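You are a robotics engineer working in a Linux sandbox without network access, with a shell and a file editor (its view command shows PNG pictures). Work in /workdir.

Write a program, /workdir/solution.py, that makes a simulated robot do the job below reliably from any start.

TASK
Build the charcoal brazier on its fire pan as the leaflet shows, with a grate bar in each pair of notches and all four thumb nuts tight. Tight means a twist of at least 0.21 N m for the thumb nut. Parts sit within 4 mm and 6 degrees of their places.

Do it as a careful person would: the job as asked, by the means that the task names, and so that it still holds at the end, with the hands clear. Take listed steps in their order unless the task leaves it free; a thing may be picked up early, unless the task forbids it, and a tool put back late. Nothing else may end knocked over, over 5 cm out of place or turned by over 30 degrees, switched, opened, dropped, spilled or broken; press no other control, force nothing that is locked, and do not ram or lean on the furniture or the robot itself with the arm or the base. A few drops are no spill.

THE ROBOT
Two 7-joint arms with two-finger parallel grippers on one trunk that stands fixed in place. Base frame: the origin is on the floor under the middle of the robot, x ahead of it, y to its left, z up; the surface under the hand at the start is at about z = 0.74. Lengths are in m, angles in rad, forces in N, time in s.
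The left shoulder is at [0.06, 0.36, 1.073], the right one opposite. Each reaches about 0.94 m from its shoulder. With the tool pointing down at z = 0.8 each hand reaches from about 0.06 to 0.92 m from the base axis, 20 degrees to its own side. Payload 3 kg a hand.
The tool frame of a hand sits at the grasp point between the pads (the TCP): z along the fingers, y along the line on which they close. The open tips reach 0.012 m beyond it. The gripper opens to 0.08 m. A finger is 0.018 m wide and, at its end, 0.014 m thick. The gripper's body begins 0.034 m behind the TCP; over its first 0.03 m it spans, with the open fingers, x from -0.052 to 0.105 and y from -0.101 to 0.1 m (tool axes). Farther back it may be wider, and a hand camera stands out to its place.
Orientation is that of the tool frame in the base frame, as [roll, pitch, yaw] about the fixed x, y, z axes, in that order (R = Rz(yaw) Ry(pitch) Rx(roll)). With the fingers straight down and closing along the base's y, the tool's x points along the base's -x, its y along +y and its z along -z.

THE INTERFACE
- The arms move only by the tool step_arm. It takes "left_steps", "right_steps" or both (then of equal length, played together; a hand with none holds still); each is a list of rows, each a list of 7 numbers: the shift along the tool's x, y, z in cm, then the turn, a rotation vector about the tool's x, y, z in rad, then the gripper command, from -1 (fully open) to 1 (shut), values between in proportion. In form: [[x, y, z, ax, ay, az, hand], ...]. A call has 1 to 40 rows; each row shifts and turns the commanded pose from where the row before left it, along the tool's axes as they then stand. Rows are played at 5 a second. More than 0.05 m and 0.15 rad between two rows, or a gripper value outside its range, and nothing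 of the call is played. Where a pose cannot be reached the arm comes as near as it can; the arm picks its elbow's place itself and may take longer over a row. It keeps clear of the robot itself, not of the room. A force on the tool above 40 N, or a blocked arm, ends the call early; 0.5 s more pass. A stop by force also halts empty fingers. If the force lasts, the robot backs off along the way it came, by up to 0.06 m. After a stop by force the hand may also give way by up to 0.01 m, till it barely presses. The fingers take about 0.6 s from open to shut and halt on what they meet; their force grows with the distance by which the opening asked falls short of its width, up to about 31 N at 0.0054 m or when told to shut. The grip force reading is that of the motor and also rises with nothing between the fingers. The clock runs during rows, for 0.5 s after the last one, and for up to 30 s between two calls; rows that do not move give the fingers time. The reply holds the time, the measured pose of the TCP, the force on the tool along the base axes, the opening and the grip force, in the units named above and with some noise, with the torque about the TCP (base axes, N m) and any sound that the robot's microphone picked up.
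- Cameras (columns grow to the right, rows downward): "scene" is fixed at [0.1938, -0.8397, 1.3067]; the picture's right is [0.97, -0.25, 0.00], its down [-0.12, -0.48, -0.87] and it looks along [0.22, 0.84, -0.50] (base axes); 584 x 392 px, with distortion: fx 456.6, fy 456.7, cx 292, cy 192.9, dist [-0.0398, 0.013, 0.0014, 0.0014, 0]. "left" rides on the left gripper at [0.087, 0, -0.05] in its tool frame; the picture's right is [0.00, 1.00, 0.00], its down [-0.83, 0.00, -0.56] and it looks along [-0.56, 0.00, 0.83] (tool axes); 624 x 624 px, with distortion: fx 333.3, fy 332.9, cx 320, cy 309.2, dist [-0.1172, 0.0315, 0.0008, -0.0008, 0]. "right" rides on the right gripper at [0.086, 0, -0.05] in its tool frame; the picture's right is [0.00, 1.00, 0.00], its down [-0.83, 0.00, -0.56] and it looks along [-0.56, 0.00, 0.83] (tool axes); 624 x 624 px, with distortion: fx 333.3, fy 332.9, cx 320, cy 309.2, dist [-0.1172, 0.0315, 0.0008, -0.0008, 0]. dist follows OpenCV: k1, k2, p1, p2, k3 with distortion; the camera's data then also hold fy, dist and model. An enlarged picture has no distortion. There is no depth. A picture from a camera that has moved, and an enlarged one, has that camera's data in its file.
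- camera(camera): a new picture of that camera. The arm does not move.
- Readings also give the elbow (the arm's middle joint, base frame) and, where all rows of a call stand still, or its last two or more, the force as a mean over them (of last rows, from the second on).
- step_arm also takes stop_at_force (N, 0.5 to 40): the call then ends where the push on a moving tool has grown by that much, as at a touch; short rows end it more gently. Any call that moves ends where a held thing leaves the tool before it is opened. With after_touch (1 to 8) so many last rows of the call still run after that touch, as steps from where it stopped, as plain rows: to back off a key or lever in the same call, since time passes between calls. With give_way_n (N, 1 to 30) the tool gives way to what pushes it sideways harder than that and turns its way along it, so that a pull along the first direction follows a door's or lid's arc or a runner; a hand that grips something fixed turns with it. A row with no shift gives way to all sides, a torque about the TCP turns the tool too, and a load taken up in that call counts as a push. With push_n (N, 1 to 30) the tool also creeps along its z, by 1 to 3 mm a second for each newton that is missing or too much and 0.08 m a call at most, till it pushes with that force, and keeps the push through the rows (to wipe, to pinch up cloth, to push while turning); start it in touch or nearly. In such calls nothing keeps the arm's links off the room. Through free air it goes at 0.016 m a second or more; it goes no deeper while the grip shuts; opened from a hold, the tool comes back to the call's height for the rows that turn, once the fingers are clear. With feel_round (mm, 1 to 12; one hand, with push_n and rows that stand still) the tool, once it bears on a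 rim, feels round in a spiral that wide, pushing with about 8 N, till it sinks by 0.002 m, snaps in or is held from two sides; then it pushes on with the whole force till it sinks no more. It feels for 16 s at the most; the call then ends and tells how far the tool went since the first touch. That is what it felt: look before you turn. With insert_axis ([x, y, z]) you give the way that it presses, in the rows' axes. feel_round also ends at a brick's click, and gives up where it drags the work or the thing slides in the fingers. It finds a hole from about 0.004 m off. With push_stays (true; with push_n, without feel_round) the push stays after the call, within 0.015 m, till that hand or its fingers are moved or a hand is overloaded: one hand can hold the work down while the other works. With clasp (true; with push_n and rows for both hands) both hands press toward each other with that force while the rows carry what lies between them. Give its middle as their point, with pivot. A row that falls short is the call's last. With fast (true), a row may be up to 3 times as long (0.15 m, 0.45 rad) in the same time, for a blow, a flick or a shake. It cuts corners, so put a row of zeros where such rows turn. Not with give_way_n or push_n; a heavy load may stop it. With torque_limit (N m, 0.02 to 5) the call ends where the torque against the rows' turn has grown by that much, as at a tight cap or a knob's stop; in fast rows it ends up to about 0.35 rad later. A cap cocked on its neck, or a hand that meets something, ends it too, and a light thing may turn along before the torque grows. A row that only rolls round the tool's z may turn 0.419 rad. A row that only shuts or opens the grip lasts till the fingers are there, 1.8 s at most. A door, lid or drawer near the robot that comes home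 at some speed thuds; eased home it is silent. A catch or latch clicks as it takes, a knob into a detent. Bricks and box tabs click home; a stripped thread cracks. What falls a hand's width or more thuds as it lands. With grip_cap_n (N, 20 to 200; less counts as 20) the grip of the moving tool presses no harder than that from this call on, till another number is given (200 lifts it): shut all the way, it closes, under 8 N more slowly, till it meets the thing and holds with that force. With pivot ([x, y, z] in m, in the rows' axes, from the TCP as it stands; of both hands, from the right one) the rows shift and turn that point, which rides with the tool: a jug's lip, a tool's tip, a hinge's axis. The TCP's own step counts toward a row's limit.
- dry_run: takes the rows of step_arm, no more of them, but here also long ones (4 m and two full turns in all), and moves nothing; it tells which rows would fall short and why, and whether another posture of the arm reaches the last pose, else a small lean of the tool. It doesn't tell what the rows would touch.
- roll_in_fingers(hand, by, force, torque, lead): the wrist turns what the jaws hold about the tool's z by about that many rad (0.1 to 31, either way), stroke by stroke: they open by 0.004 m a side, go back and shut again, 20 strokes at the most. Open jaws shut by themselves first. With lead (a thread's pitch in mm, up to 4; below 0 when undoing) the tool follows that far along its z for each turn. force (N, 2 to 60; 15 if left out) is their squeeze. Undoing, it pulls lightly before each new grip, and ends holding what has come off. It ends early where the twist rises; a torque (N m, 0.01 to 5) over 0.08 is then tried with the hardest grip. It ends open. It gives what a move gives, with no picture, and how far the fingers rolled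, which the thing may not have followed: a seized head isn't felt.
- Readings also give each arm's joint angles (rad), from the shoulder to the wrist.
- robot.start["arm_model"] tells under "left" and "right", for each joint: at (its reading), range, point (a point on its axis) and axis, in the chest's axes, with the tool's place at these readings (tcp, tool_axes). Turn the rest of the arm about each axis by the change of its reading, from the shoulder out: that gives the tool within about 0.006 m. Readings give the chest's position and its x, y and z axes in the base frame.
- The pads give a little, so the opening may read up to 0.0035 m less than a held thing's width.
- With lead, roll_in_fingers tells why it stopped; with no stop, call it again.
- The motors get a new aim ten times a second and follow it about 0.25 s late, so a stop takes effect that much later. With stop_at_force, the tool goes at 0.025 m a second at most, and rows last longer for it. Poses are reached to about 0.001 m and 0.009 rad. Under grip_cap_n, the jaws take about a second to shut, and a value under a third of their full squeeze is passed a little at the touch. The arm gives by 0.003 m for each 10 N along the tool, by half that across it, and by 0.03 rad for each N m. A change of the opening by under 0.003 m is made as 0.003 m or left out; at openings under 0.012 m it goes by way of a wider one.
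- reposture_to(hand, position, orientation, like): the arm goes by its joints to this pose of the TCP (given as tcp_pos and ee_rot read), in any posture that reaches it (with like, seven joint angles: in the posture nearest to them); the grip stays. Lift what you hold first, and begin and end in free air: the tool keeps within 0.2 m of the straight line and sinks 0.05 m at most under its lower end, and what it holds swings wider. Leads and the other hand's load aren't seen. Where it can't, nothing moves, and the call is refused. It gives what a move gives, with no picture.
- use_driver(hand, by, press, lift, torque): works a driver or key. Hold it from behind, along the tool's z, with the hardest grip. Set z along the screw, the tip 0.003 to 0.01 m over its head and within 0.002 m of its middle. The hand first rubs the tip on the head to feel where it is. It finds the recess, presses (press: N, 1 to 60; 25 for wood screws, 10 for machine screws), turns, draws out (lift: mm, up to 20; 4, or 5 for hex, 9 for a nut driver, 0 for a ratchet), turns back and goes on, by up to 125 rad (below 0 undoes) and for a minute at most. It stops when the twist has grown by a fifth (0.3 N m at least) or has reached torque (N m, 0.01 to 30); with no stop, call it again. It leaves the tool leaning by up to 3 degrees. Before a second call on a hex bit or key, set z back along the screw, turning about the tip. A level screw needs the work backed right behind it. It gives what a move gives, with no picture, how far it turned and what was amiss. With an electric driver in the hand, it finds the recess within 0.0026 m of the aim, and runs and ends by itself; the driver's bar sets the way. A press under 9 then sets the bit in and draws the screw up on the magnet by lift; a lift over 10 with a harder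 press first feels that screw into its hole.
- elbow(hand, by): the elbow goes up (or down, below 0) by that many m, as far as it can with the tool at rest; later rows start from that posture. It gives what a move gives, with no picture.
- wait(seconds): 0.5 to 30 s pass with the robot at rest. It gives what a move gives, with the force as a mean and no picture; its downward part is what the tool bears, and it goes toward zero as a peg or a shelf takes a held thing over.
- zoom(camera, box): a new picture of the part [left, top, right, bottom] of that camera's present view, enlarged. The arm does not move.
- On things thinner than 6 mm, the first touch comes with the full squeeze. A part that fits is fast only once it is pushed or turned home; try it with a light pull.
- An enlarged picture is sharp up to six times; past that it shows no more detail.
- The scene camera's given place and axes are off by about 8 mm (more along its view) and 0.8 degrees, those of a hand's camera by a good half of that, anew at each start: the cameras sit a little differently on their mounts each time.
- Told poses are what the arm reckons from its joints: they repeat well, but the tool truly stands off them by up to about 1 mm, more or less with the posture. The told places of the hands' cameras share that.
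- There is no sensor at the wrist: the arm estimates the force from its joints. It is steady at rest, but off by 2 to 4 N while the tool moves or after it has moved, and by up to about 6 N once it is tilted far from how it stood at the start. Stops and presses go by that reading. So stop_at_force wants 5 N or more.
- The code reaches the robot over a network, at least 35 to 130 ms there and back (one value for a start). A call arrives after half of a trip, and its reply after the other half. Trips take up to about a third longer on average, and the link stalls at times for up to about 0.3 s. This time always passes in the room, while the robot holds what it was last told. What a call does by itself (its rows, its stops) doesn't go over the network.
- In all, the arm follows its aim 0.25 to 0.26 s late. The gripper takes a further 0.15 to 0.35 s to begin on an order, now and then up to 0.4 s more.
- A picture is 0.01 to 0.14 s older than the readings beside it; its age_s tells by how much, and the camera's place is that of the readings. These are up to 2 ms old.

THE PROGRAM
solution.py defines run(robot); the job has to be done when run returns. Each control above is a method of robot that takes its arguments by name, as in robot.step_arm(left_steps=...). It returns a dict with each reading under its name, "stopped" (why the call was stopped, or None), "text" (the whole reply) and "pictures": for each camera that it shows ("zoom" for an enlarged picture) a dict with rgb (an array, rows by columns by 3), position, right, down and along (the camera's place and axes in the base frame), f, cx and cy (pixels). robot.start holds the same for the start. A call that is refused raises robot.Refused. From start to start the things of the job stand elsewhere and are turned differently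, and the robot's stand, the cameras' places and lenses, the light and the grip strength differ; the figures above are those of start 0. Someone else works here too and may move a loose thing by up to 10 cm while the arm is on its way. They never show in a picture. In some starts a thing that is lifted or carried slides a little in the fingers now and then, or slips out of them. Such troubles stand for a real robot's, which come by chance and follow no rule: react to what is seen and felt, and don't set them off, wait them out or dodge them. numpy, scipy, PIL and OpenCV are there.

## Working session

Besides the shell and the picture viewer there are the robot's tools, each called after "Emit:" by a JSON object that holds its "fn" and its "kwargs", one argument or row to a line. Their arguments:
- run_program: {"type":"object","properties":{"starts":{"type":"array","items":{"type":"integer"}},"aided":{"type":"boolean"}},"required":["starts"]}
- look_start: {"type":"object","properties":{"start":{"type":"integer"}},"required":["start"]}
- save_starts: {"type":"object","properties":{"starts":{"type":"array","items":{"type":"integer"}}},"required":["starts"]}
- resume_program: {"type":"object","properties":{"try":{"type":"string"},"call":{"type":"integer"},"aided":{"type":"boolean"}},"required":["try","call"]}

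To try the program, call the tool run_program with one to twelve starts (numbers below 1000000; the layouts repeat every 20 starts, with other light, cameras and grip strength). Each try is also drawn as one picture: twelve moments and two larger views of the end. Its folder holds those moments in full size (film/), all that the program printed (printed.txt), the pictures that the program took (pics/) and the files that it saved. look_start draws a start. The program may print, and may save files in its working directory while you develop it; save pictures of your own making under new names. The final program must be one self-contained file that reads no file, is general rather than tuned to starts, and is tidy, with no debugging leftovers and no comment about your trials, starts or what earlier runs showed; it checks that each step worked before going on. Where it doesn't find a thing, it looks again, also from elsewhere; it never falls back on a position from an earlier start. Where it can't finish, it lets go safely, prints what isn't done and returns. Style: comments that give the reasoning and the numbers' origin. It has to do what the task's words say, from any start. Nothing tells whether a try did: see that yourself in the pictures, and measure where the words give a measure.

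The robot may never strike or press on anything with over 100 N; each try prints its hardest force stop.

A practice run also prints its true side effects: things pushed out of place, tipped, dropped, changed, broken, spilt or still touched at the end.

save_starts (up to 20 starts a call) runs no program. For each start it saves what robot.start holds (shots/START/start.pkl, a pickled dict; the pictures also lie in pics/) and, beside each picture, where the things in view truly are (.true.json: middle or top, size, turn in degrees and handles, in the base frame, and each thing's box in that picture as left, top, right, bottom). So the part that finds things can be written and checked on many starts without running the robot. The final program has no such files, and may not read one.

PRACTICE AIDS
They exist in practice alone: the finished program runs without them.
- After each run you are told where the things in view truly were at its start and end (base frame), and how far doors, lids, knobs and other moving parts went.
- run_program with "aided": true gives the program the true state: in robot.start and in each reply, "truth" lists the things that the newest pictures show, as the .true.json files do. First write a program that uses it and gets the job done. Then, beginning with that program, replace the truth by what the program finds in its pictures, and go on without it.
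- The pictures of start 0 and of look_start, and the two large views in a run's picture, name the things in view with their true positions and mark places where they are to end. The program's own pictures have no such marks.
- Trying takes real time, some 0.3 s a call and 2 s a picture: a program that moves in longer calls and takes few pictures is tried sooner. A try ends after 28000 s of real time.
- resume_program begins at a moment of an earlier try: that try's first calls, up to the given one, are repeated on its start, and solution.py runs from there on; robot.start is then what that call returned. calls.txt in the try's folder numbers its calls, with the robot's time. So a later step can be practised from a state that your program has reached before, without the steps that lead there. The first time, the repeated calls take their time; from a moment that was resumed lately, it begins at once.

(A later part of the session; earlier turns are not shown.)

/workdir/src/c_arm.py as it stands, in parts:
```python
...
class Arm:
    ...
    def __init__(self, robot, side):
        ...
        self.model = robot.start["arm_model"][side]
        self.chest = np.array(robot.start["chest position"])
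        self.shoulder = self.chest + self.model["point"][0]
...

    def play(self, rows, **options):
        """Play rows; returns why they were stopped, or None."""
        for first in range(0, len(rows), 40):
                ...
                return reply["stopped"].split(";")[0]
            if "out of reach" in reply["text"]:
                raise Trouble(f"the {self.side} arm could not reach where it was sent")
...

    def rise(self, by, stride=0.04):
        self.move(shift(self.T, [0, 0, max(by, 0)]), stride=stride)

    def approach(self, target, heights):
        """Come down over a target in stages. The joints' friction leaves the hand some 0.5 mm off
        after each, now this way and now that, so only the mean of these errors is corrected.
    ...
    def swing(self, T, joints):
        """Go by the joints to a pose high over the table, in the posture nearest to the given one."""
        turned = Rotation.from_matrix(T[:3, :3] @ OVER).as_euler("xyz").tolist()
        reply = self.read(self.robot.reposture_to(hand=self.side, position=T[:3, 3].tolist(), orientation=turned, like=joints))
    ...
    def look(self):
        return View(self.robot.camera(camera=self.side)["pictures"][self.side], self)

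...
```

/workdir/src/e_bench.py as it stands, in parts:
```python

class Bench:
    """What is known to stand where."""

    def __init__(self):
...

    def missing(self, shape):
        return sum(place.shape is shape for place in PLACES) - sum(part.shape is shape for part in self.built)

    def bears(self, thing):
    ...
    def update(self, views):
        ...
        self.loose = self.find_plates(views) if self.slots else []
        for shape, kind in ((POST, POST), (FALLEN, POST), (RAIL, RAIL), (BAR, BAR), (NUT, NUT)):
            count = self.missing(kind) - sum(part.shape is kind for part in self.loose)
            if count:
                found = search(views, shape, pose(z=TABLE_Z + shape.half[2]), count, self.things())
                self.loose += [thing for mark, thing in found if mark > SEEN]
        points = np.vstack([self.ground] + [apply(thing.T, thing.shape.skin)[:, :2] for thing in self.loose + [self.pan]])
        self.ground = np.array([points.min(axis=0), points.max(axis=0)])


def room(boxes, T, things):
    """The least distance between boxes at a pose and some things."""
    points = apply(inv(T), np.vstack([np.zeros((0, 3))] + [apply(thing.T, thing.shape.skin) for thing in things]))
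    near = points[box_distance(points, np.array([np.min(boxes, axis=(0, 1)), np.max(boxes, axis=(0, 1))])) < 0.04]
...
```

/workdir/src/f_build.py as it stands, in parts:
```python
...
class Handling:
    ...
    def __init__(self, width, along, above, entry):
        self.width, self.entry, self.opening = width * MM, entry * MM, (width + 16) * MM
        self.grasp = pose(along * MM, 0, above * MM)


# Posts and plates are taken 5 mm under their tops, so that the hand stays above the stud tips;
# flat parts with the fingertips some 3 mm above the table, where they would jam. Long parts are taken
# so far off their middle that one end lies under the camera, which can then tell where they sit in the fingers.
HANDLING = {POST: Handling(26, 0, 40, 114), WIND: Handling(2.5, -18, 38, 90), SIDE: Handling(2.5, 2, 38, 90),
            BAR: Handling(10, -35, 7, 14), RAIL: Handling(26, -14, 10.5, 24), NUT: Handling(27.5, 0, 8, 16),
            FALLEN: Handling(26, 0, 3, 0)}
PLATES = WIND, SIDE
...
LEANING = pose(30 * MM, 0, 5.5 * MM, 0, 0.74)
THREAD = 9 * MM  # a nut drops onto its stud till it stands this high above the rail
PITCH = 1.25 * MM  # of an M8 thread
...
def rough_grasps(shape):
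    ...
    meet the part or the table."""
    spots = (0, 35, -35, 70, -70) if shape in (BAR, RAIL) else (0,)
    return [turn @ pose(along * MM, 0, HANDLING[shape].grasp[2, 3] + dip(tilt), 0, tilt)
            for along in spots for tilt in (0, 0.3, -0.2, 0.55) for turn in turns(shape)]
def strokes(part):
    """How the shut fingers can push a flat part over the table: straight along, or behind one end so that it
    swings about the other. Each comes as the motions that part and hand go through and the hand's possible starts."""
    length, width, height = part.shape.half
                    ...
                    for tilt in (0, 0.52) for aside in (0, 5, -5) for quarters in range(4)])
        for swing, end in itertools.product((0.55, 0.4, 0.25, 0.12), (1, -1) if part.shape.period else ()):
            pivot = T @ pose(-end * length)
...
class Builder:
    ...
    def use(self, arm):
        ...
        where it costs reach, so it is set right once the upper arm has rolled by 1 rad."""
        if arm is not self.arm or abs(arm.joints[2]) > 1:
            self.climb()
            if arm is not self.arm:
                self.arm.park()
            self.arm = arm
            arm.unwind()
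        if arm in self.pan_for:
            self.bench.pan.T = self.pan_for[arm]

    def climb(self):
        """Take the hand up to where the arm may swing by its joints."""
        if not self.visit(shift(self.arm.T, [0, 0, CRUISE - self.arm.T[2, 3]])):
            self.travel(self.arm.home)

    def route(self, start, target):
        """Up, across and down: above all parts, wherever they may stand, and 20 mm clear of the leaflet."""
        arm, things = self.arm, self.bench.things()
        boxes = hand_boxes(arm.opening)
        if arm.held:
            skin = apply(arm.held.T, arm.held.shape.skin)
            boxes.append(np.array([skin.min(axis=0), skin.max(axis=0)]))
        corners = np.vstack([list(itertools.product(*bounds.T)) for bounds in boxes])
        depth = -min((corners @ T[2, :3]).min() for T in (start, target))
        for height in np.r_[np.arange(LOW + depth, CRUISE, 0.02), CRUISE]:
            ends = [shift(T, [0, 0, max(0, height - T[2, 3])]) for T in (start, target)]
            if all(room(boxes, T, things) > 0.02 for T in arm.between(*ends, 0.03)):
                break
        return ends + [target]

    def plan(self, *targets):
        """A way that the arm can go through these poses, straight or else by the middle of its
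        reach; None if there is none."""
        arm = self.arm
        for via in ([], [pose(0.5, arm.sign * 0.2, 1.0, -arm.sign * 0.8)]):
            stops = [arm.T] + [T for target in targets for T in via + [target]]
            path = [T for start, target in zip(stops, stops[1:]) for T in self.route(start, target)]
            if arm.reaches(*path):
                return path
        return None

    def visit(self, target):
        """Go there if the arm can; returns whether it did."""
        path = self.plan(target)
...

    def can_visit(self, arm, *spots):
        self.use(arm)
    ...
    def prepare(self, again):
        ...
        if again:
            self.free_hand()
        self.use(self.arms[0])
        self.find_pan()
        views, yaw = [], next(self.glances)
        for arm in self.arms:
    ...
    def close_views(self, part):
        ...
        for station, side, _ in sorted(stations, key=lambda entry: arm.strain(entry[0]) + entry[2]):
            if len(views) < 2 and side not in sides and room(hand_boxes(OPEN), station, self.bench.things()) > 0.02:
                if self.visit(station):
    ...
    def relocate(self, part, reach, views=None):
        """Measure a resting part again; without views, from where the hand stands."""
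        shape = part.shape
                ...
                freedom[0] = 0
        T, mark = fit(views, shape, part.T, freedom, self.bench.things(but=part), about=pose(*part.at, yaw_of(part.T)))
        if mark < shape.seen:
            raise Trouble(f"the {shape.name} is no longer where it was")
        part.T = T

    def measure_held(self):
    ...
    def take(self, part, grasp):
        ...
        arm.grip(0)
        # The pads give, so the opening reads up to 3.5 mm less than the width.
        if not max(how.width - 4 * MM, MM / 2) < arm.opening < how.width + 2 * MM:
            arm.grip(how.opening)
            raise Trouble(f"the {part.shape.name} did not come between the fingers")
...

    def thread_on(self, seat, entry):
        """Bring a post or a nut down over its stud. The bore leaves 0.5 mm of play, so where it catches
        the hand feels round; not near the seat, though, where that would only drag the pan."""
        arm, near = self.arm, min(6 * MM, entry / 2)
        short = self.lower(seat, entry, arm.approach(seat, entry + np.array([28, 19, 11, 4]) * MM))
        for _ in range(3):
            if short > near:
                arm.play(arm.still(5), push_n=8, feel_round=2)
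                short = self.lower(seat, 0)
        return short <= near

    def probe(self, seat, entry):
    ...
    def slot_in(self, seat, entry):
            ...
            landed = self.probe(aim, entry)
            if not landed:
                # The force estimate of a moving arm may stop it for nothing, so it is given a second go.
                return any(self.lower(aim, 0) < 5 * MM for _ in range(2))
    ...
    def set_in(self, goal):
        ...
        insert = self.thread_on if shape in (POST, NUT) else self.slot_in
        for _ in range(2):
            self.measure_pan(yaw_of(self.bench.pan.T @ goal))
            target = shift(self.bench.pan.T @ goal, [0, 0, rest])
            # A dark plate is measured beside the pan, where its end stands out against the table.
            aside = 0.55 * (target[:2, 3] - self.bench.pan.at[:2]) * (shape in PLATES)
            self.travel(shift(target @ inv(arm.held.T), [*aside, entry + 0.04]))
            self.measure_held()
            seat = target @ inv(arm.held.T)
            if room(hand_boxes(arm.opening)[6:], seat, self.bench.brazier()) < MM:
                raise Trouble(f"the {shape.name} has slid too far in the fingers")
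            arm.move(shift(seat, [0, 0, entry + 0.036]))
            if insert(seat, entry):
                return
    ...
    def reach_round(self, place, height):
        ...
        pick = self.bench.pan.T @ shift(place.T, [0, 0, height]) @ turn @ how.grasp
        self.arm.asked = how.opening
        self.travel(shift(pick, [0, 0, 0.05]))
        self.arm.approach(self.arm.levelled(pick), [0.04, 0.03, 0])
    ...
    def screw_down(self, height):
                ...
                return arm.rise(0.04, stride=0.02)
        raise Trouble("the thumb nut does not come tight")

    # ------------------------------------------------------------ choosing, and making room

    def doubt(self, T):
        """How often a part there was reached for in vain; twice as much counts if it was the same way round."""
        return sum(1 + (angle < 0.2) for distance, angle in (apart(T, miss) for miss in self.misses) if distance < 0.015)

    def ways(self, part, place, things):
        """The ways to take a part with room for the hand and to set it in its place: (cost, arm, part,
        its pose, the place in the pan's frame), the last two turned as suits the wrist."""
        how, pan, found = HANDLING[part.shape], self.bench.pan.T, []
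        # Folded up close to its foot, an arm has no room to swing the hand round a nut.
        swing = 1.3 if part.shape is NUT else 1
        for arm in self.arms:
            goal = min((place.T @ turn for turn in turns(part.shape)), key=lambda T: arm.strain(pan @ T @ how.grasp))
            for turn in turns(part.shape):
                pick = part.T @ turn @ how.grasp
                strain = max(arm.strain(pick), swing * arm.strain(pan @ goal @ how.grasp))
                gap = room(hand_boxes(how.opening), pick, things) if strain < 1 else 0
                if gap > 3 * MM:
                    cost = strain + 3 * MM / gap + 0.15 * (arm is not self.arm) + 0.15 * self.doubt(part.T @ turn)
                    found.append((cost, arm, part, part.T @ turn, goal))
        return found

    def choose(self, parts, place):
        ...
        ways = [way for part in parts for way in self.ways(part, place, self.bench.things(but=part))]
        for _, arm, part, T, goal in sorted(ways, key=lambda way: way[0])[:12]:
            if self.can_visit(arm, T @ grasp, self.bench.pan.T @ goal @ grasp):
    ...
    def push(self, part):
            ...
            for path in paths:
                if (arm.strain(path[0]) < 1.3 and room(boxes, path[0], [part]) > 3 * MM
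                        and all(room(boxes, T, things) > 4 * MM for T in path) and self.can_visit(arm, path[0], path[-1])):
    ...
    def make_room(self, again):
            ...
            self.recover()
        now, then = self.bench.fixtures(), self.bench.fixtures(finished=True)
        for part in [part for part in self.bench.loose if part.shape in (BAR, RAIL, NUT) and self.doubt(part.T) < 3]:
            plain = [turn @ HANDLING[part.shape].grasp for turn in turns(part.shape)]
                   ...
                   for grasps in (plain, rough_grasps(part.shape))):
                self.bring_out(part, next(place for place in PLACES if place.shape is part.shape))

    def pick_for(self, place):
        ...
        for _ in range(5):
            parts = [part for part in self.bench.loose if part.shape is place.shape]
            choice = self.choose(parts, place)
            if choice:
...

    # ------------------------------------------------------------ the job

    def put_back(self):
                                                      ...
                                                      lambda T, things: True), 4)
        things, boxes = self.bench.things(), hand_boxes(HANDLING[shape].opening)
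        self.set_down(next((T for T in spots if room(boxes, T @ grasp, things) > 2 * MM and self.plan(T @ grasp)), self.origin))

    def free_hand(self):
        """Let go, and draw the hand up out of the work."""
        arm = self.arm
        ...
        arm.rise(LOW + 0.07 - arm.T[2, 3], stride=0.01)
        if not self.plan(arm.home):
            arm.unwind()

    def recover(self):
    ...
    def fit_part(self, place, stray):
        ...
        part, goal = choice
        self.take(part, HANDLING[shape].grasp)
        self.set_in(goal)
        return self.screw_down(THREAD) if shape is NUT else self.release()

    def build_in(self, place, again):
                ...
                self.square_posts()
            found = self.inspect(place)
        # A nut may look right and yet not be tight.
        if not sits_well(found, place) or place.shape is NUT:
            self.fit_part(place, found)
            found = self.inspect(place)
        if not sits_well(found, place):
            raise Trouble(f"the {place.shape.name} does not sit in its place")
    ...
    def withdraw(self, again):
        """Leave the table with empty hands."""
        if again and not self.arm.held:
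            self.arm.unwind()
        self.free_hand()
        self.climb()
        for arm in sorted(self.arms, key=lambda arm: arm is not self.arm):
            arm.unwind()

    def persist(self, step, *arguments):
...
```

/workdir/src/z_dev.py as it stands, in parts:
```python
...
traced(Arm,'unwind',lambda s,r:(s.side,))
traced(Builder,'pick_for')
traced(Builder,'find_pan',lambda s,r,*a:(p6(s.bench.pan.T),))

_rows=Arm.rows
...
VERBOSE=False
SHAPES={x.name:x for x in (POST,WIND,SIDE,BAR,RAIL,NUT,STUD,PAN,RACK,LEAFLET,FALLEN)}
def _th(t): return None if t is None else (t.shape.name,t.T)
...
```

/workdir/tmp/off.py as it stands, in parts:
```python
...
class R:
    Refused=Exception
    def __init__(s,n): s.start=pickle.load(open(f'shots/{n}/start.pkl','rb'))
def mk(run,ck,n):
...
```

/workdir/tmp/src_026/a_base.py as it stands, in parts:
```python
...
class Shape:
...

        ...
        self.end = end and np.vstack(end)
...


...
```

```bash
cd /workdir && rm -rf tmp/src_030 && cp -r src tmp/src_030 && cat > tmp/ed.py <<'E'
import re
def sub(f,a,b,n=1):
    s=open('src/'+f).read(); assert s.count(a)>=1,(f,a); assert n==0 or s.count(a)==n,(f,a,s.count(a)); open('src/'+f,'w').write(s.replace(a,b))
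E
cat > tmp/e1.py <<'E'
exec(open('tmp/ed.py').read())
# --- shapes
sub('a_base.py','''score that a close look has to reach. A long part has the edges of its end at -x listed apart."""
''','''score that a close look has to reach. A long part has the edges of its end at -x listed apart.
    For a part that lies another way up, kind is its upright shape."""
''')
sub('a_base.py','''        self.end = end and np.vstack(end)
''','''        self.kind, self.end = self, end and np.vstack(end)
''')
sub('a_base.py','''# A stud's frame lies''','''UPTURNED = Shape("upturned nut", [ring(13, 3.2, 40), ring(8, 7, 28), ring(5.2, 7, 16)], NUT.boxes, 0, drum=(12.9, -7, 13, 3.2))
# A stud's frame lies''')
sub('a_base.py','''FALLEN = group("fallen post", [(POST, TOPPLED)], np.pi)
''','''FALLEN = group("fallen post", [(POST, TOPPLED)], np.pi)
FALLEN.kind, UPTURNED.kind = POST, NUT
''')
# --- arm
sub('c_arm.py','''    def play(self, rows, **options):
        """Play rows; returns why they were stopped, or None."""''','''    def play(self, rows, exact=True, **options):
        """Play rows; returns why they were stopped, or None. Unless exact, they may fall short."""''')
sub('c_arm.py','''            if "out of reach" in reply["text"]:''','''            if exact and "out of reach" in reply["text"]:''')
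sub('c_arm.py','''    def rise(self, by, stride=0.04):
        self.move(shift(self.T, [0, 0, max(by, 0)]), stride=stride)
''','''    def rise(self, by, stride=0.04):
        """Go straight up or, close to the arm's foot, as nearly so as it can."""
        if by > 0:
            self.move(shift(self.T, [0, 0, by]), stride=stride, exact=False)
''')
sub('c_arm.py','''        """Go by the joints to a pose high over the table, in the posture nearest to the given one."""
''','''        """Rise above everything and go on by the joints to a pose, in the posture nearest to the given one."""
        self.rise(CRUISE - 0.01 - self.T[2, 3])
''')
# --- bench
sub('e_bench.py','''

class Bench:''','''

# A part rests on the table or, if it was dropped, maybe on the pan or the rack, on the walls and the grate, or on a rail.
LEVELS = np.array([0, 23, 108.5, 122]) * MM


def cloud(things):
    return np.vstack([np.zeros((0, 3))] + [apply(thing.T, thing.shape.skin) for thing in things])


def room(boxes, T, points):
    """The least distance between boxes at a pose and a cloud of points, up to 40 mm."""
    points = apply(inv(T), points)
    near = points[box_distance(points, np.array([np.min(boxes, axis=(0, 1)), np.max(boxes, axis=(0, 1))])) < 0.04]
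    return min(box_distance(near, bounds).min(initial=0.04) for bounds in boxes)


class Bench:''')
s=open('src/e_bench.py').read(); i=s.index('\n\ndef room(boxes, T, things)'); open('src/e_bench.py','w').write(s[:i])
sub('e_bench.py','''    def missing(self, shape):
        return sum(place.shape is shape for place in PLACES) - sum(part.shape is shape for part in self.built)
''','''    def obstacles(self, part):
        """What could be in the way of a hand at a part: all else that stands higher than its underside."""
        points = cloud(self.things(but=part))
        return points[points[:, 2] > part.at[2] - part.shape.half[2] + 2 * MM]

    def missing(self, kind):
        """How many parts of a kind are neither built in nor found."""
        return sum(place.shape is kind for place in PLACES) - sum(part.shape.kind is kind for part in self.built + self.loose)
''')
sub('e_bench.py','''        for shape, kind in ((POST, POST), (FALLEN, POST), (RAIL, RAIL), (BAR, BAR), (NUT, NUT)):
            count = self.missing(kind) - sum(part.shape is kind for part in self.loose)
            if count:
                found = search(views, shape, pose(z=TABLE_Z + shape.half[2]), count, self.things())
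                self.loose += [thing for mark, thing in found if mark > SEEN]
        points = np.vstack([self.ground] + [apply(thing.T, thing.shape.skin)[:, :2] for thing in self.loose + [self.pan]])
''','''        for level, shape in itertools.product(LEVELS, (POST, FALLEN, RAIL, BAR, NUT, UPTURNED)):
            if self.missing(shape.kind):
                found = search(views, shape, pose(z=TABLE_Z + level + shape.half[2]), self.missing(shape.kind), self.things())
                self.loose += [thing for mark, thing in found if mark > SEEN and (
                    level == 0 or any(thing.touches(support, 3 * MM) for support in self.fixtures()))]
        points = np.vstack([self.ground, cloud(self.loose + [self.pan])[:, :2]])
''')
# --- builder
f='f_build.py'
sub(f,'(width + 16) * MM','(width + 12) * MM')
sub(f,'''            FALLEN: Handling(26, 0, 3, 0)}''','''            FALLEN: Handling(26, 0, 3, 0), UPTURNED: Handling(27.5, 0, 8, 16)}''')
sub(f,'''THREAD = 9 * MM''','''BESIDE = 1.6 * STUD_XY  # the corners of a round that keeps some 40 mm outside the pan's rim
THREAD = 9 * MM''')
sub(f,'''    spots = (0, 35, -35, 70, -70) if shape in (BAR, RAIL) else (0,)
    return [turn @ pose(along * MM, 0,''','''    spots = (0, 0.28, -0.28, 0.57, -0.57) if shape in (BAR, RAIL, FALLEN) else (0,)
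    return [turn @ pose(along * shape.half[0], 0,''')
sub(f,'''    """How the shut fingers can push a flat part over the table: straight along, or behind one end so that it
    swings about the other. Each comes as the motions that part and hand go through and the hand's possible starts."""''',
'''    """How the shut fingers can push a flat part over the table: straight along, straight across, or behind one end so
    that it swings about the other. Each comes as the motions that part and hand go through and the hand's possible starts."""''')
sub(f,'''        for swing, end in itertools''','''        for reach in (0.03, 0.06) if part.shape.period else ():
            yield ([T @ pose(0, way) @ inv(T) for way in np.linspace(0, reach, 8)],
                   [finger(T, 0, -width - 21 * MM, side * np.pi / 2, tilt) for tilt in (0, 0.52) for side in (1, -1)])
        for swing, end in itertools''')
s=open('src/'+f).read(); i=s.index('        if arm is not self.arm or abs(arm.joints[2]) > 1:'); j=s.index('    def can_visit(')
s=s[:i]+'''        if arm is not self.arm:
            self.arm.park()
        if arm is not self.arm or abs(arm.joints[2]) > 1:
            self.arm = arm
            arm.unwind()
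        if arm in self.pan_for:
            self.bench.pan.T = self.pan_for[arm]

    def route(self, *stops):
        """Up, across and down: above all parts, wherever they may stand, and 20 mm clear of the leaflet."""
        arm, obstacles = self.arm, cloud(self.bench.things())
        boxes = hand_boxes(arm.opening)
        if arm.held:
            skin = cloud([arm.held])
            boxes.append(np.array([skin.min(axis=0), skin.max(axis=0)]))
        corners = np.vstack([list(itertools.product(*bounds.T)) for bounds in boxes])
        depth = -min((corners @ T[2, :3]).min() for T in stops)
        for height in np.r_[np.arange(LOW + depth, CRUISE, 0.02), CRUISE]:
            level = [shift(T, [0, 0, max(0, height - T[2, 3])]) for T in stops]
            if all(room(boxes, T, obstacles) > 0.02 for A, B in zip(level, level[1:]) for T in arm.between(A, B, 0.03)):
                break
        return level + [stops[-1]]

    def detours(self, target):
        """Ways that take the held part round the brazier rather than over it, as poses to go by; the best first."""
        arm, pan = self.arm, self.bench.pan
        start, end = (np.r_[apply(T, arm.held.at)[:2], TABLE_Z] for T in (arm.T, target))

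        def cost(way):
            # A stretch over the pan counts tenfold.
            legs = [np.linspace(a, b, 40) for a, b in zip((start, *way), (*way, end))]
            return sum(0.02 + np.linalg.norm(leg[-1] - leg[0]) * (1 + 9 * np.mean(pan.distance(leg) < 0.01)) for leg in legs)

        corners = apply(pan.T, np.c_[BESIDE, np.zeros(4)])
        ways = sorted((way for count in range(3) for way in itertools.permutations(corners, count)), key=cost)
        return [[shift(target, corner - end) for corner in way] for way in itertools.takewhile(len, ways[:4])]

    def plan(self, *targets):
        """A way that the arm can go through these poses, if need be by the middle of its reach; None if there is none."""
        arm, stops = self.arm, (self.arm.T, *targets)
        for via in (self.detours(targets[0]) if arm.held else []) + [[], [pose(0.5, arm.sign * 0.2, 1.0, -arm.sign * 0.8)]]:
            path = [T for start, target in zip(stops, targets) for T in self.route(start, *via, target)]
            if arm.reaches(*path):
                return path
        return None

    def visit(self, target):
        """Go there if the arm can; returns whether it did."""
        path = self.plan(target)
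        if path:
            self.arm.move(*path)
        return bool(path)

    def travel(self, target):
        """Go there; if there is no way from this posture, by way of the home posture."""
        if not self.visit(target):
            self.arm.unwind()
            if not self.visit(target):
                raise Trouble(f"the {self.arm.side} arm finds no way to where it is needed")

'''+s[j:]
open('src/'+f,'w').write(s)
sub(f,'room(hand_boxes(OPEN), station, self.bench.things()) > 0.02','room(hand_boxes(OPEN), station, cloud(self.bench.things())) > 0.02')
sub(f,'''        """Measure a resting part again; without views, from where the hand stands."""''','''        """Measure a resting part again, and see which way up a nut lies; without views, from where the hand stands."""''')
sub(f,'''        T, mark = fit(views, shape, part.T, freedom, self.bench.things(but=part), about=pose(*part.at, yaw_of(part.T)))
        if mark < shape.seen:
            raise Trouble(f"the {shape.name} is no longer where it was")
        part.T = T
''','''        screens, about = self.bench.things(but=part), pose(*part.at, yaw_of(part.T))
        T, mark, shape = max(((*fit(views, option, part.T, freedom, screens, about), option)
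                              for option in ((NUT, UPTURNED) if shape.kind is NUT else (shape,))), key=lambda match: match[1])
        if mark < shape.seen:
            raise Trouble(f"the {part.shape.name} is no longer where it was")
        part.shape, part.T = shape, T
''')
sub(f,'''    def thread_on(self, seat, entry):
        """Bring a post or a nut down over its stud. The bore leaves 0.5 mm of play, so where it catches
        the hand feels round; not near the seat, though, where that would only drag the pan."""
        arm, near = self.arm, min(6 * MM, entry / 2)
        short = self.lower(seat, entry, arm.approach(seat, entry + np.array([28, 19, 11, 4]) * MM))
        for _ in range(3):
            if short > near:
                arm.play(arm.still(5), push_n=8, feel_round=2)
                short = self.lower(seat, 0)
        return short <= near
''','''    def feel_home(self, seat, short, near):
        """A bore leaves 0.5 mm of play, so where it has caught on its stud, short of its seat, the hand feels
        round; not near the seat, though, where that would only drag the pan. Returns whether it got there."""
        for _ in range(3):
            if short > near:
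                self.arm.play(self.arm.still(5), push_n=8, feel_round=2)
                short = self.lower(seat, 0)
        return short <= near

    def thread_on(self, seat, entry):
        """Bring a post or a nut down over its stud."""
        start = self.arm.approach(seat, entry + np.array([28, 19, 11, 4]) * MM)
        return self.feel_home(seat, self.lower(seat, entry, start), min(6 * MM, entry / 2))
''')
sub(f,'''            if not landed:
                # The force''','''            if not landed and arm.held.shape is RAIL:
                # The studs thicken below their threads, 8 mm above the rail's seat.
                return self.feel_home(aim, self.lower(aim, 0), 3 * MM)
            if not landed:
                # The force''')
sub(f,'''        for _ in range(2):
            self.measure_pan(yaw_of(self.bench.pan.T @ goal))
            target = shift(self.bench.pan.T @ goal, [0, 0, rest])
            # A dark plate is measured beside the pan, where its end stands out against the table.
            aside = 0.55 * (target[:2, 3] - self.bench.pan.at[:2]) * (shape in PLATES)
            self.travel(shift(target @ inv(arm.held.T), [*aside, entry + 0.04]))
            self.measure_held()
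            seat = target @ inv(arm.held.T)
            if room(hand_boxes(arm.opening)[6:], seat, self.bench.brazier()) < MM:
                raise Trouble(f"the {shape.name} has slid too far in the fingers")
            arm.move(shift(seat, [0, 0, entry + 0.036]))
''','''        for again in (False, True):
            if again:
                self.measure_pan(yaw_of(self.bench.pan.T @ goal))
            pan = self.bench.pan.T
            target = pan @ shift(goal, [0, 0, rest])
            # The part is measured beside the pan if the arm can get there, since it stands out best against the table.
            aside = pan[:2, :2] @ goal[:2, 3] * (1 / np.abs(goal[:2, 3] / BESIDE[0]).max() - 1)
            hover = shift(target @ inv(arm.held.T), [0, 0, entry + 0.04])
            if not self.visit(shift(hover, [*aside, 0])):
                self.travel(hover)
            self.measure_held()
            seat = target @ inv(arm.held.T)
            if room(hand_boxes(arm.opening)[6:], seat, cloud(self.bench.brazier())) < MM:
                raise Trouble(f"the {shape.name} has slid too far in the fingers")
            self.travel(shift(seat, [0, 0, entry + 0.036]))
''')
sub(f,'''        self.arm.asked = how.opening
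        self.travel(shift(pick, [0, 0, 0.05]))''','''        self.arm.asked = how.opening + 4 * MM  # so that a twisted post fits in as well
        self.travel(shift(pick, [0, 0, 0.05]))''')
sub(f,'''        raise Trouble("the thumb nut does not come tight")
''','''        raise Trouble("the thumb nut does not come tight")

    def turn_over(self):
        """Pass the held nut to the other hand, which takes it from the far side and so has it the other way up.
        The hands meet level and face to face, to one side of the brazier, with their fingers crossed."""
        how, giver = HANDLING[NUT], self.arm
        taker = next(arm for arm in self.arms if arm is not giver)
        y = self.bench.pan.at[1] - np.copysign(0.25, self.bench.pan.at[1])
        for arm, back in ((giver, 0), (taker, 0.1)):
            grasp = pose(0.5, y, CRUISE, 0, arm.sign * np.pi / 4, -arm.sign * np.pi / 2) @ how.grasp
            arm.swing(grasp @ pose(z=back), [0.3, 0, 0.1, 2.4, 1.85, 1.3, (arm.sign - 1) * np.pi / 4])
        taker.grip(how.opening)
        # Far from the pan the calibration is no better than the told poses.
        taker.move(taker.T @ inv(taker.told) @ grasp, stride=0.01)
        taker.grip(0)
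        if how.holds(taker.opening):
            taker.held, taker.gripped = Thing(NUT, inv(how.grasp)), taker.opening
            self.arm, giver.held = taker, None
        idle = taker if self.arm is giver else giver
        idle.grip(how.opening)
        idle.move(idle.T @ pose(z=0.1), stride=0.02)
        idle.park()
        self.arm.unwind()
''')
sub(f,'''        self.grasp = pose(along * MM, 0, above * MM)
''','''        self.grasp = pose(along * MM, 0, above * MM)

    def holds(self, opening):
        """The pads give, so on the part the opening reads up to 3.5 mm less than its width."""
        return max(self.width - 4 * MM, MM / 2) < opening < self.width + 2 * MM
''')
sub(f,'''        # The pads give, so the opening reads up to 3.5 mm less than the width.
        if not max(how.width - 4 * MM, MM / 2) < arm.opening < how.width + 2 * MM:
''','''        if not how.holds(arm.opening):
''')
s=open('src/'+f).read(); i=s.index('    # ------------------------------------------------------------ choosing, and'); j=s.index('    # ------------------------------------------------------------ the job')
m=s[i:j].replace('things','obstacles').replace('self.bench.obstacles(but=part, finished=True)','cloud(self.bench.things(but=part, finished=True))').replace('self.bench.obstacles(but=part)','self.bench.obstacles(part)')
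open('src/'+f,'w').write(s[:i]+m+s[j:])
sub(f,'swing = 1.3 if part.shape is NUT else 1','swing = 1.3 if place.shape is NUT else 1')
sub(f,'''        for _, arm, part, T, goal in sorted(ways, key=lambda way: way[0])[:12]:''','''        # A part that was dropped onto the brazier is in the way of the others, so it goes first.
        for _, arm, part, T, goal in sorted(ways, key=lambda way: way[0] - (way[2].at[2] > TABLE_Z + 0.1))[:12]:''')
sub(f,'room(boxes, path[0], [part])','room(boxes, path[0], cloud([part]))')
sub(f,'now, then = self.bench.fixtures(), self.bench.fixtures(finished=True)','now, then = cloud(self.bench.fixtures()), cloud(self.bench.fixtures(finished=True))')
sub(f,'''if part.shape in (BAR, RAIL, NUT) and self.doubt''','''if part.shape.kind in (BAR, RAIL, NUT) and self.doubt''')
sub(f,'next(place for place in PLACES if place.shape is part.shape))','next(place for place in PLACES if place.shape is part.shape.kind))')
sub(f,'''            parts = [part for part in self.bench.loose if part.shape is place.shape]
''','''            parts = [part for part in self.bench.loose if part.shape.kind is place.shape and part.shape is not FALLEN]
''')
sub(f,'''        things, boxes = self.bench.things(), hand_boxes(HANDLING[shape].opening)
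        self.set_down(next((T for T in spots if room(boxes, T @ grasp, things) > 2 * MM and self.plan(T @ grasp)), self.origin))
''','''        obstacles, boxes = cloud(self.bench.things()), hand_boxes(HANDLING[shape].opening)
        self.set_down(next((T for T in spots if room(boxes, T @ grasp, obstacles) > 2 * MM and self.plan(T @ grasp)), self.origin))
''')
sub(f,'''        """Let go, and draw the hand up out of the work."""''','''        """Let go, draw the hand up out of the work and go home."""''')
sub(f,'''        if not self.plan(arm.home):
            arm.unwind()
''','''        arm.unwind()
''')
sub(f,'''        self.take(part, HANDLING[shape].grasp)
        self.set_in(goal)
''','''        # The pan is measured with the hand turned as it will be, so that most of the arm's errors cancel.
        self.measure_pan(yaw_of(self.bench.pan.T @ goal))
        self.take(part, HANDLING[shape].grasp)
        if part.shape is UPTURNED:
            self.turn_over()
            raise Trouble("the thumb nut lay upside down")
        self.set_in(goal)
''')
sub(f,'''            found = self.inspect(place)
        # A nut may look''','''            found = self.inspect(place)
        if found:
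            # The survey may have taken the same part for a loose one.
            middle = apply(self.bench.pan.T, found.at)
            self.bench.loose = [part for part in self.bench.loose if np.linalg.norm(part.at - middle) > 0.02]
        # A nut may look''')
sub(f,'''        if again and not self.arm.held:
            self.arm.unwind()
        self.free_hand()
        self.climb()
        for arm in sorted(self.arms, key=lambda arm: arm is not self.arm):
            arm.unwind()
''','''        self.free_hand()
        for arm in self.arms:
            arm.unwind()
''')
sub('z_dev.py','LEAFLET,FALLEN)}','LEAFLET,FALLEN,UPTURNED)}')
sub('z_dev.py',"traced(Builder,'pick_for')","traced(Builder,'pick_for')\ntraced(Builder,'turn_over',lambda s,r,*a:(s.arm.side,s.arm.opening))\ntraced(Builder,'detours',lambda s,r,*a:([[(T[:2,3]*1000).round().tolist() for T in w] for w in r[:1]],len(r)))")
E
./py tmp/e1.py && sed -i 's/LEAFLET,FALLEN)}/LEAFLET,FALLEN,UPTURNED)}/' dev.py && ./build.sh "src/z_dev.py src/z_run1.py" && grep -n "things\|room(" src/f_build.py | cut -c1-170
```

```text
1840 solution.py
116:        arm, obstacles = self.arm, cloud(self.bench.things())
125:            if all(room(boxes, T, obstacles) > 0.02 for A, B in zip(level, level[1:]) for T in arm.between(A, B, 0.03)):
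271:            if len(views) < 2 and side not in sides and room(hand_boxes(OPEN), station, cloud(self.bench.things())) > 0.02:
287:        screens, about = self.bench.things(but=part), pose(*part.at, yaw_of(part.T))
465:            if room(hand_boxes(arm.opening)[6:], seat, cloud(self.bench.brazier())) < MM:
560:                gap = room(hand_boxes(how.opening), pick, obstacles) if strain < 1 else 0
579:        arm, half, obstacles = self.arm, part.shape.half, cloud(self.bench.things(but=part, finished=True))
584:                    and room([np.array([-half, half])], T, obstacles) > 25 * MM
585:                    and room(hand_boxes(HANDLING[part.shape].opening), T @ grasp, obstacles) > 10 * MM and suits(T, obstacles)):
592:        grasps = [grasp for grasp in grasps if room(boxes, part.T @ grasp, obstacles) > 4 * MM]
620:            T @ LEANING) < 0.5 and room(hand_boxes(HANDLING[FALLEN].opening), T @ LEANING, obstacles) > 10 * MM)
625:        return max([0] + [room(boxes, T, obstacles) for T in picks if any(arm.strain(T) < 1 for arm in self.arms)])
639:            gaps = [room(part.shape.boxes, motion @ part.T, obstacles) for motion in motions]
648:                if (arm.strain(path[0]) < 1.3 and room(boxes, path[0], cloud([part])) > 3 * MM
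649:                        and all(room(boxes, T, obstacles) > 4 * MM for T in path) and self.can_visit(arm, path[0], path[-1])):
667:    def make_room(self, again):
701:                                                      lambda T, things: True), 4)
702:        obstacles, boxes = cloud(self.bench.things()), hand_boxes(HANDLING[shape].opening)
703:        self.set_down(next((T for T in spots if room(boxes, T @ grasp, obstacles) > 2 * MM and self.plan(T @ grasp)), self.origin))
```

```bash
cd /workdir && sed -i 's/lambda T, things: True/lambda T, obstacles: True/' src/f_build.py && grep -n "missing" src/*.py | cut -c1-120; cat > tmp/t1.py <<'E'
import sys; sys.path.insert(0,'/workdir')
from off import *
b=mk('030_start4',218,4); p,g=b.pick_for(PLACES[2]); print(p6(p.T))
b=mk('030_start1',365,1); e=b.bench
e.loose=[t for t in e.loose if t.shape is not POST]+[Thing(FALLEN,pose(.435,-.0965,.753,np.radians(99.5)))]
t=time.time(); p,g=b.pick_for(PLACES[3]); print(p6(p.T),time.time()-t)
# fallen posts in the pan
rng=np.random.default_rng(0)
for i in range(10):
    b=mk('030_start1',365,1); e=b.bench
    f=Thing(FALLEN,e.pan.T@pose(rng.uniform(-.06,.06),rng.uniform(-.08,.08),.023+.013,rng.uniform(0,3.14)))
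    if any(f.touches(x,0) for x in e.brazier()[1:]): continue
    e.loose=[t for t in e.loose if t.shape is not POST]+[f]; print('case',p6(inv(e.pan.T)@f.T)); t=time.time()
    def st(p,path): print('   stroke',b.arm.side); p.T=path[-1]@inv(path[0])@p.T
    b.stroke=st
    try: b.pick_for(PLACES[3]); print('  ok',round(time.time()-t))
    except Trouble as x: print('  ',x)
b.arm.held=Thing(NUT,inv(HANDLING[NUT].grasp))
for tg in ((.6,.29),(.3,.29),(.3,-.07),(.6,-.07)):
    print(p6(b.arm.T)[:2],tg,[[p6(T)[:2].tolist() for T in w] for w in b.detours(pose(*tg,0.95))])
E
./py tmp/t1.py 2>&1 | cut -c1-190
```

```text
src/e_bench.py:43:    def missing(self, kind):
src/e_bench.py:80:            if self.missing(shape.kind):
src/e_bench.py:81:                found = search(views, shape, pose(z=TABLE_Z + level + shape.half[2]), self.missing(sha
   take right post [260.2 -37.3 785.   68.7   0.    0. ] [  0.    0.   42.1 180.   17.2   0. ]
   set [ 580.  -248.7  785.   -90.     0.     0. ]
[ 580.  -248.7  785.    90.     0.     0. ]
Traceback (most recent call last):
  File "/workdir/tmp/t1.py", line 6, in <module>
    t=time.time(); p,g=b.pick_for(PLACES[3]); print(p6(p.T),time.time()-t)
                       ~~~~~~~~~~^^^^^^^^^^^
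  File "<string>", line 1578, in pick_for
dev.Trouble: no post was found that can be taken
```

```bash
cd /workdir && cat > tmp/t2.py <<'E'
import sys; sys.path.insert(0,'/workdir')
from off import *
def why(b,part,grasps):
    boxes=hand_boxes(HANDLING[part.shape].opening); rows=[]
    for g in grasps:
        pick=part.T@g
        w=min((round(room([bx],pick,cloud([t]))*1000,1),t.shape.name,i) for t in b.bench.things(but=part) for i,bx in enumerate(boxes))
        rows.append((w,p6(g).tolist(),[round(float(a.strain(pick)),2) for a in b.arms]))
    for r in sorted(rows,reverse=True)[:4]: print('  ',r)
b=mk('030_start4',218,4)
for p in [p for p in b.bench.loose if p.shape is POST]: print(p6(p.T)); why(b,p,[t@HANDLING[POST].grasp for t in turns(POST)][:1])
b=mk('030_start1',365,1); e=b.bench
f=Thing(FALLEN,pose(.435,-.0965,.753,np.radians(99.5)))
e.loose=[t for t in e.loose if t.shape is not POST]+[f]
print(p6(e.pan.T),p6(e.rack.T)); why(b,f,rough_grasps(FALLEN))
E
./py tmp/t2.py 2>&1 | cut -c1-190
```

```text
[311.5 -46.5 785.   83.7   0.    0. ]
   ((np.float64(3.0), 'post', 4), [0.0, 0.0, 40.0, 0.0, 0.0, 0.0], [1.12, 0.48])
[260.2 -37.3 785.   68.7   0.    0. ]
   ((np.float64(3.0), 'post', 1), [0.0, 0.0, 40.0, 0.0, 0.0, 0.0], [1.15, 0.56])
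[449.8 111.5 740.    0.1   0.    0. ] [ 533.9 -218.   740.   -89.4    0.     0. ]
   ((np.float64(9.3), 'post', 6), [25.6, -0.0, 3.0, 180.0, 0.0, 0.0], [0.13, 1.06])
   ((np.float64(7.4), 'post', 6), [25.6, -0.0, 4.5, 180.0, -11.5, 0.0], [0.09, 1.06])
   ((np.float64(7.4), 'post', 6), [12.6, -0.0, 4.5, 180.0, -11.5, 0.0], [0.09, 1.05])
   ((np.float64(4.0), 'notched side plate', 8), [25.6, 0.0, 5.1, 0.0, 17.2, 0.0], [1.07, 0.13])
```

```bash
cd /workdir && sed -i 's/                if gap > 3 \* MM:/                if gap > 2.5 * MM:/' src/f_build.py && cat >> tmp/t2.py <<'E'
print(e.ground); b.arm=b.arms[0]; g=pose(.0256,0,.003,np.pi)
S=list(b.free_spots(f,g,pose(z=.013),lambda T,o:True)); print(len(S))
obs=cloud(e.things(but=f,finished=True))
for T in S[:14]: print(p6(T)[[0,1,3]],[(round(b.arm.strain(T@t@LEANING),2),round(room(hand_boxes(.038),T@t@LEANING,obs)*1000)) for t in turns(FALLEN)])
import matplotlib
E
./py tmp/t2.py 2>&1 | cut -c1-190 | tail -n +10 | sed 's/np.float64//g'; ls runs/030_start1/ runs/030_start1/film | tail -18 | tr '\n' ' '
```

```text
[[ 0.2703 -0.3774]
 [ 0.7466  0.5505]]
10
[580.  402.6 180. ] [((0.96), 1), ((0.57), 10)]
[610.  402.6 180. ] [((0.93), 9), ((0.67), 1)]
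[ 370.  -197.4  180. ] [((2.0), 9), ((0.83), -31)]
[550.  402.6  90. ] [((0.82), 14), ((0.3), -34)]
[ 370.  -227.4  180. ] [((2.0), 9), ((0.89), -31)]
[550.  432.6  90. ] [((0.8), 1), ((0.32), -12)]
[ 370.  -257.4  180. ] [((2.0), 10), ((0.96), -31)]
[ 370.  -287.4  180. ] [((2.0), 6), ((1.03), -31)]
[550.  402.6 -90. ] [((0.3), -34), ((0.82), 14)]
[550.  432.6 -90. ] [((0.32), -12), ((0.8), 1)]
Traceback (most recent call last):
  File "/workdir/tmp/t2.py", line 20, in <module>
    import matplotlib
ModuleNotFoundError: No module named 'matplotlib'
fit095.pkl pics printed.txt solution.py  runs/030_start1/film: 00_0s.png 01_32s.png 02_58s.png 03_96s.png 04_167s.png 05_212s.png 06_329s.png 07_411s.png 08_584s.png 09_835s.png 10_930s.png 11_1106s.png 
```

```bash
cd /workdir && cat > map.py <<'E'
from off import *
def drawmap(e,extra=(),name='tmp/m.png'):
    im=np.full((800,1300,3),255,np.uint8)
    def px(P): return np.c_[650-P[:,1]*900, 850-P[:,0]*900].astype(np.int32)
    for t in e.things():
        for bx in t.shape.boxes:
            c=apply(t.T,np.array(list(itertools.product(*bx.T)))); cv2.polylines(im,[cv2.convexHull(px(c))],True,(0,0,0),1)
    for T,boxes in extra:
        for bx in boxes:
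            c=apply(T,np.array(list(itertools.product(*bx.T)))); cv2.polylines(im,[cv2.convexHull(px(c))],True,(0,0,255),1)
    g=px(e.ground); cv2.rectangle(im,tuple(g[0].tolist()),tuple(g[1].tolist()),(0,160,0))
    for s in (1,-1): cv2.circle(im,tuple(px(np.array([[.06,.36*s]]))[0].tolist()),8,(255,0,0),-1)
    cv2.imwrite(name,cv2.resize(im,None,fx=.7,fy=.7,interpolation=cv2.INTER_AREA))
if __name__=='__main__':
    b=mk('030_start1',365,1); e=b.bench
    e.ground=pickle.load(open('runs/030_start1/ck365.pkl','rb'))['ground']
    e.loose=[t for t in e.loose if t.shape is not POST]+[Thing(FALLEN,pose(.435,-.0965,.753,np.radians(99.5)))]; drawmap(e)
E
./py map.py
```

```text
(no output)
```

View /workdir/tmp/m.png

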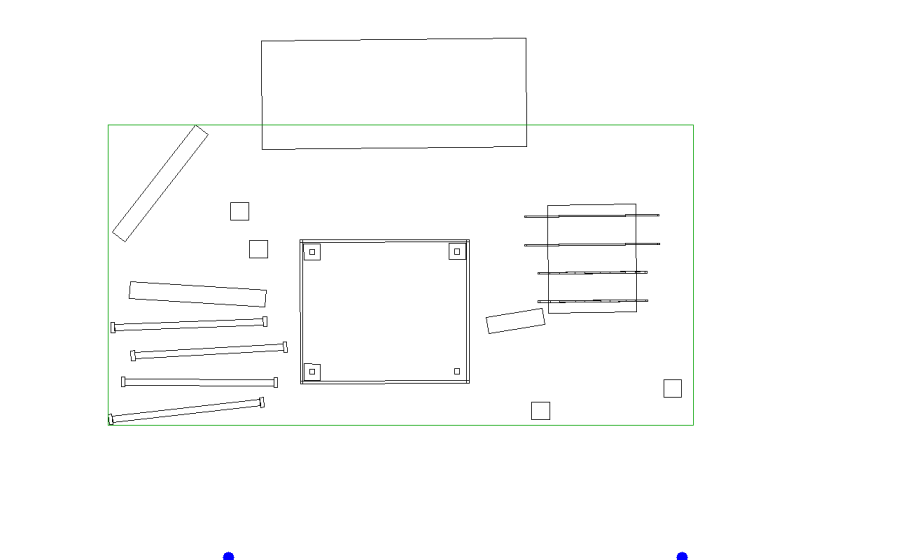

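```bash
cd /workdir && cat > tmp/e2.py <<'E'
exec(open('tmp/ed.py').read())
f='f_build.py'
sub(f,'''        return self.shunt(fallen, rough_grasps(FALLEN), pose(z=FALLEN.half[2]), lambda T, obstacles: self.arm.strain(
            T @ LEANING) < 0.5 and room(hand_boxes(HANDLING[FALLEN].opening), T @ LEANING, obstacles) > 10 * MM)

    def leeway(self, part, grasps, obstacles):
        """The most room that the hand has at any of these grasps that an arm can reach."""
        boxes, picks = hand_boxes(HANDLING[part.shape].opening), [part.T @ grasp for grasp in grasps]
        return max([0] + [room(boxes, T, obstacles) for T in picks if any(arm.strain(T) < 1 for arm in self.arms)])
''','''        leanings = [turn @ LEANING for turn in turns(FALLEN)]
        return self.shunt(fallen, rough_grasps(FALLEN), pose(z=FALLEN.half[2]),
                          lambda T, obstacles: self.leeway(Thing(FALLEN, T), leanings, obstacles, 0.7) > 8 * MM)

    def leeway(self, part, grasps, obstacles, strain=1):
        """The most room that the hand has at any of these grasps that an arm can reach with that strain."""
        boxes, picks = hand_boxes(HANDLING[part.shape].opening), [part.T @ grasp for grasp in grasps]
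        return max([0] + [room(boxes, T, obstacles) for T in picks if any(arm.strain(T) < strain for arm in self.arms)])
''')
sub(f,'''        arm, half, obstacles = self.arm, part.shape.half, cloud(self.bench.things(but=part, finished=True))
        spots = [pose(x, y, TABLE_Z, yaw) @ stance for x in np.arange(0.37, 0.72, 0.03)
                 for y in np.arange(*self.bench.ground[:, 1], 0.03) for yaw in np.arange(4) * np.pi / 2]
''','''        arm, half = self.arm, part.shape.half
        # All but a post will still lie there when the walls are up.
        obstacles = cloud(self.bench.things(but=part, finished=part.shape.kind is not POST))
        spots = [pose(x, y, TABLE_Z, yaw) @ stance for x in np.arange(0.31, 0.72, 0.03)
                 for y in np.arange(*self.bench.ground[:, 1], 0.03) for yaw in np.arange(8) * np.pi / 4]
''')
sub(f,'''T @ grasp, obstacles) > 10 * MM and suits(T, obstacles)):''','''T @ grasp, obstacles) > 8 * MM and suits(T, obstacles)):''')
E
./py tmp/e2.py; cat > tmp/t1.py <<'E'
import sys; sys.path.insert(0,'/workdir')
from off import *
b=mk('030_start4',218,4); p,g=b.pick_for(PLACES[2]); print(p6(p.T))
def case(f,show=False):
    b=mk('030_start1',365,1); e=b.bench; e.ground=pickle.load(open('runs/030_start1/ck365.pkl','rb'))['ground']
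    f=Thing(FALLEN,f(e)); e.loose=[t for t in e.loose if t.shape is not POST]
    if any(f.touches(x,0) for x in e.things()[1:]+([e.pan] if f.at[2]<.76 else [])): return
    e.loose.append(f); t=time.time(); log=[]
    def st(p,path): log.append('push'); p.T=path[-1]@inv(path[0])@p.T
    b.stroke=st; b.take=lambda p,g:(log.append(b.arm.side[0]),e.loose.remove(p),setattr(b,'sh',p.shape)); b.set_down=lambda T:(log.append(p6(T)[:2].astype(int).tolist()),e.loose.append(Thing(b.sh,T)))
    s=p6(f.T)[:4].astype(int)
    try: b.pick_for(PLACES[3]); r='ok'
    except Trouble as x: r='FAIL'
    print(s,r,log,round(time.time()-t),flush=True); return b
b=case(lambda e:pose(.435,-.0965,.753,np.radians(99.5)))
rng=np.random.default_rng(0)
for i in range(10): case(lambda e:e.pan.T@pose(rng.uniform(-.06,.06),rng.uniform(-.08,.08),.023+.013,rng.uniform(0,3.14)))
for i in range(30): case(lambda e:pose(rng.uniform(.26,.65),rng.uniform(-.38,.0),.753,rng.uniform(0,3.14)))
b.arm.held=Thing(NUT,inv(HANDLING[NUT].grasp))
for tg in ((.6,.29),(.3,.29),(.3,-.07),(.6,-.07)):
    print(p6(b.arm.T)[:2],tg,[[p6(T)[:2].astype(int).tolist() for T in w] for w in b.detours(pose(*tg,0.95))])
E
timeout 570 ./py tmp/t1.py 2>&1 | cut -c1-190
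```

```text
/workdir/tmp/t1.py:10: UserWarning: Gimbal lock detected. Setting third angle to zero since it is not possible to uniquely determine all angles.
  b.stroke=st; b.take=lambda p,g:(log.append(b.arm.side[0]),e.loose.remove(p),setattr(b,'sh',p.shape)); b.set_down=lambda T:(log.append(p6(T)[:2].astype(int).tolist()),e.loose.append(Thing(b
[311.5 -46.5 785.   83.7   0.    0. ]
[435 -96 753  99] ok ['l', [310, -257], 'r', [670, -377]] 2
[466  74 776   7] ok ['l', [580, 432], 'l', [670, 372]] 1
[391 161 776 164] ok ['l', [580, 432], 'l', [670, 372]] 1
[462 148 776  97] ok ['l', [580, 432], 'l', [670, 372]] 1
[501 162 776   0] ok ['r', [310, -77], 'l', [340, -227]] 7
[492  36 776 131] ok ['r', [670, -377]] 2
[410 169 776  97] ok ['l', [610, 72]] 0
[425  99 776   5] ok ['r', [310, -77], 'l', [340, -227]] 4
[404 138 776 116] ok ['l', [580, 432], 'l', [670, 372]] 1
[463  92 776 179] ok ['l', [580, 432], 'l', [670, 372]] 1
[507 141 776 117] ok ['l', [580, 432], 'l', [670, 372]] 1
[ 399 -162  753   57] FAIL [] 5
[292 -63 753 141] ok ['r', [310, -77]] 1
[353 -46 753  10] FAIL [] 3
[ 391 -322  753   81] ok ['r', [670, -377]] 0
[ 421 -100  753  127] FAIL [] 4
[621 -12 753   2] ok ['l', [580, 432], 'l', [670, 372]] 2
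[ 271 -106  753    2] ok ['l', [340, -227]] 0
[285 -60 753  12] ok ['l', [340, -227]] 0
[ 529.4 -313.3] (0.6, 0.29) [[[602, -72]], [[602, -72], [601, 295]], [[298, -72], [602, -72]], [[298, -72], [297, 295]]]
[ 529.4 -313.3] (0.3, 0.29) [[[298, -72]], [[298, -72], [297, 295]], [[602, -72], [298, -72]], [[602, -72], [601, 295]]]
[ 529.4 -313.3] (0.3, -0.07) []
[ 529.4 -313.3] (0.6, -0.07) []
```

```bash
cd /workdir && cat > tmp/t3.py <<'E'
import sys; sys.path.insert(0,'/workdir')
from off import *
import json
ims=[]
for n in range(20):
    s=pickle.load(open(f'shots/{n}/start.pkl','rb')); p=s['pictures']['scene']; v=View.__new__(View)
    v.rgb=p['rgb']; v.f=np.array([p['f'],p['f']]); v.centre=np.array([p['cx'],p['cy']]); v.dist=p.get('dist'); v.T=np.eye(4); v.T[:3,:3]=np.array([p[k] for k in ('right','down','along')]).T; v.eye=np.array(p['position'])
    X,Y=np.meshgrid(np.arange(1.2,-0.05,-.005),np.arange(1.0,-.9,-.005),indexing='ij'); P=np.dstack([X,Y,0*X+.74]); uv=v.project(P)
    im=sample(v.rgb,uv); im[(uv<0).any(2)|(uv[...,0]>583)|(uv[...,1]>391)]=0
    im=((im/255.)**.7*255).astype(np.uint8); cv2.rectangle(im,(int((1-.55)/.005),int((1.2-.75)/.005)),(int((1+.45)/.005),int((1.2-.2)/.005)),(255,0,0),1); cv2.putText(im,str(n),(3,14),0,.5,(255,255,255),1); ims.append(im)
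cv2.imwrite('tmp/a.jpg',np.vstack([np.hstack(ims[i:i+4]) for i in range(0,20,4)])[:,:,::-1])
E
./py tmp/t3.py
```

```text
(no output)
```

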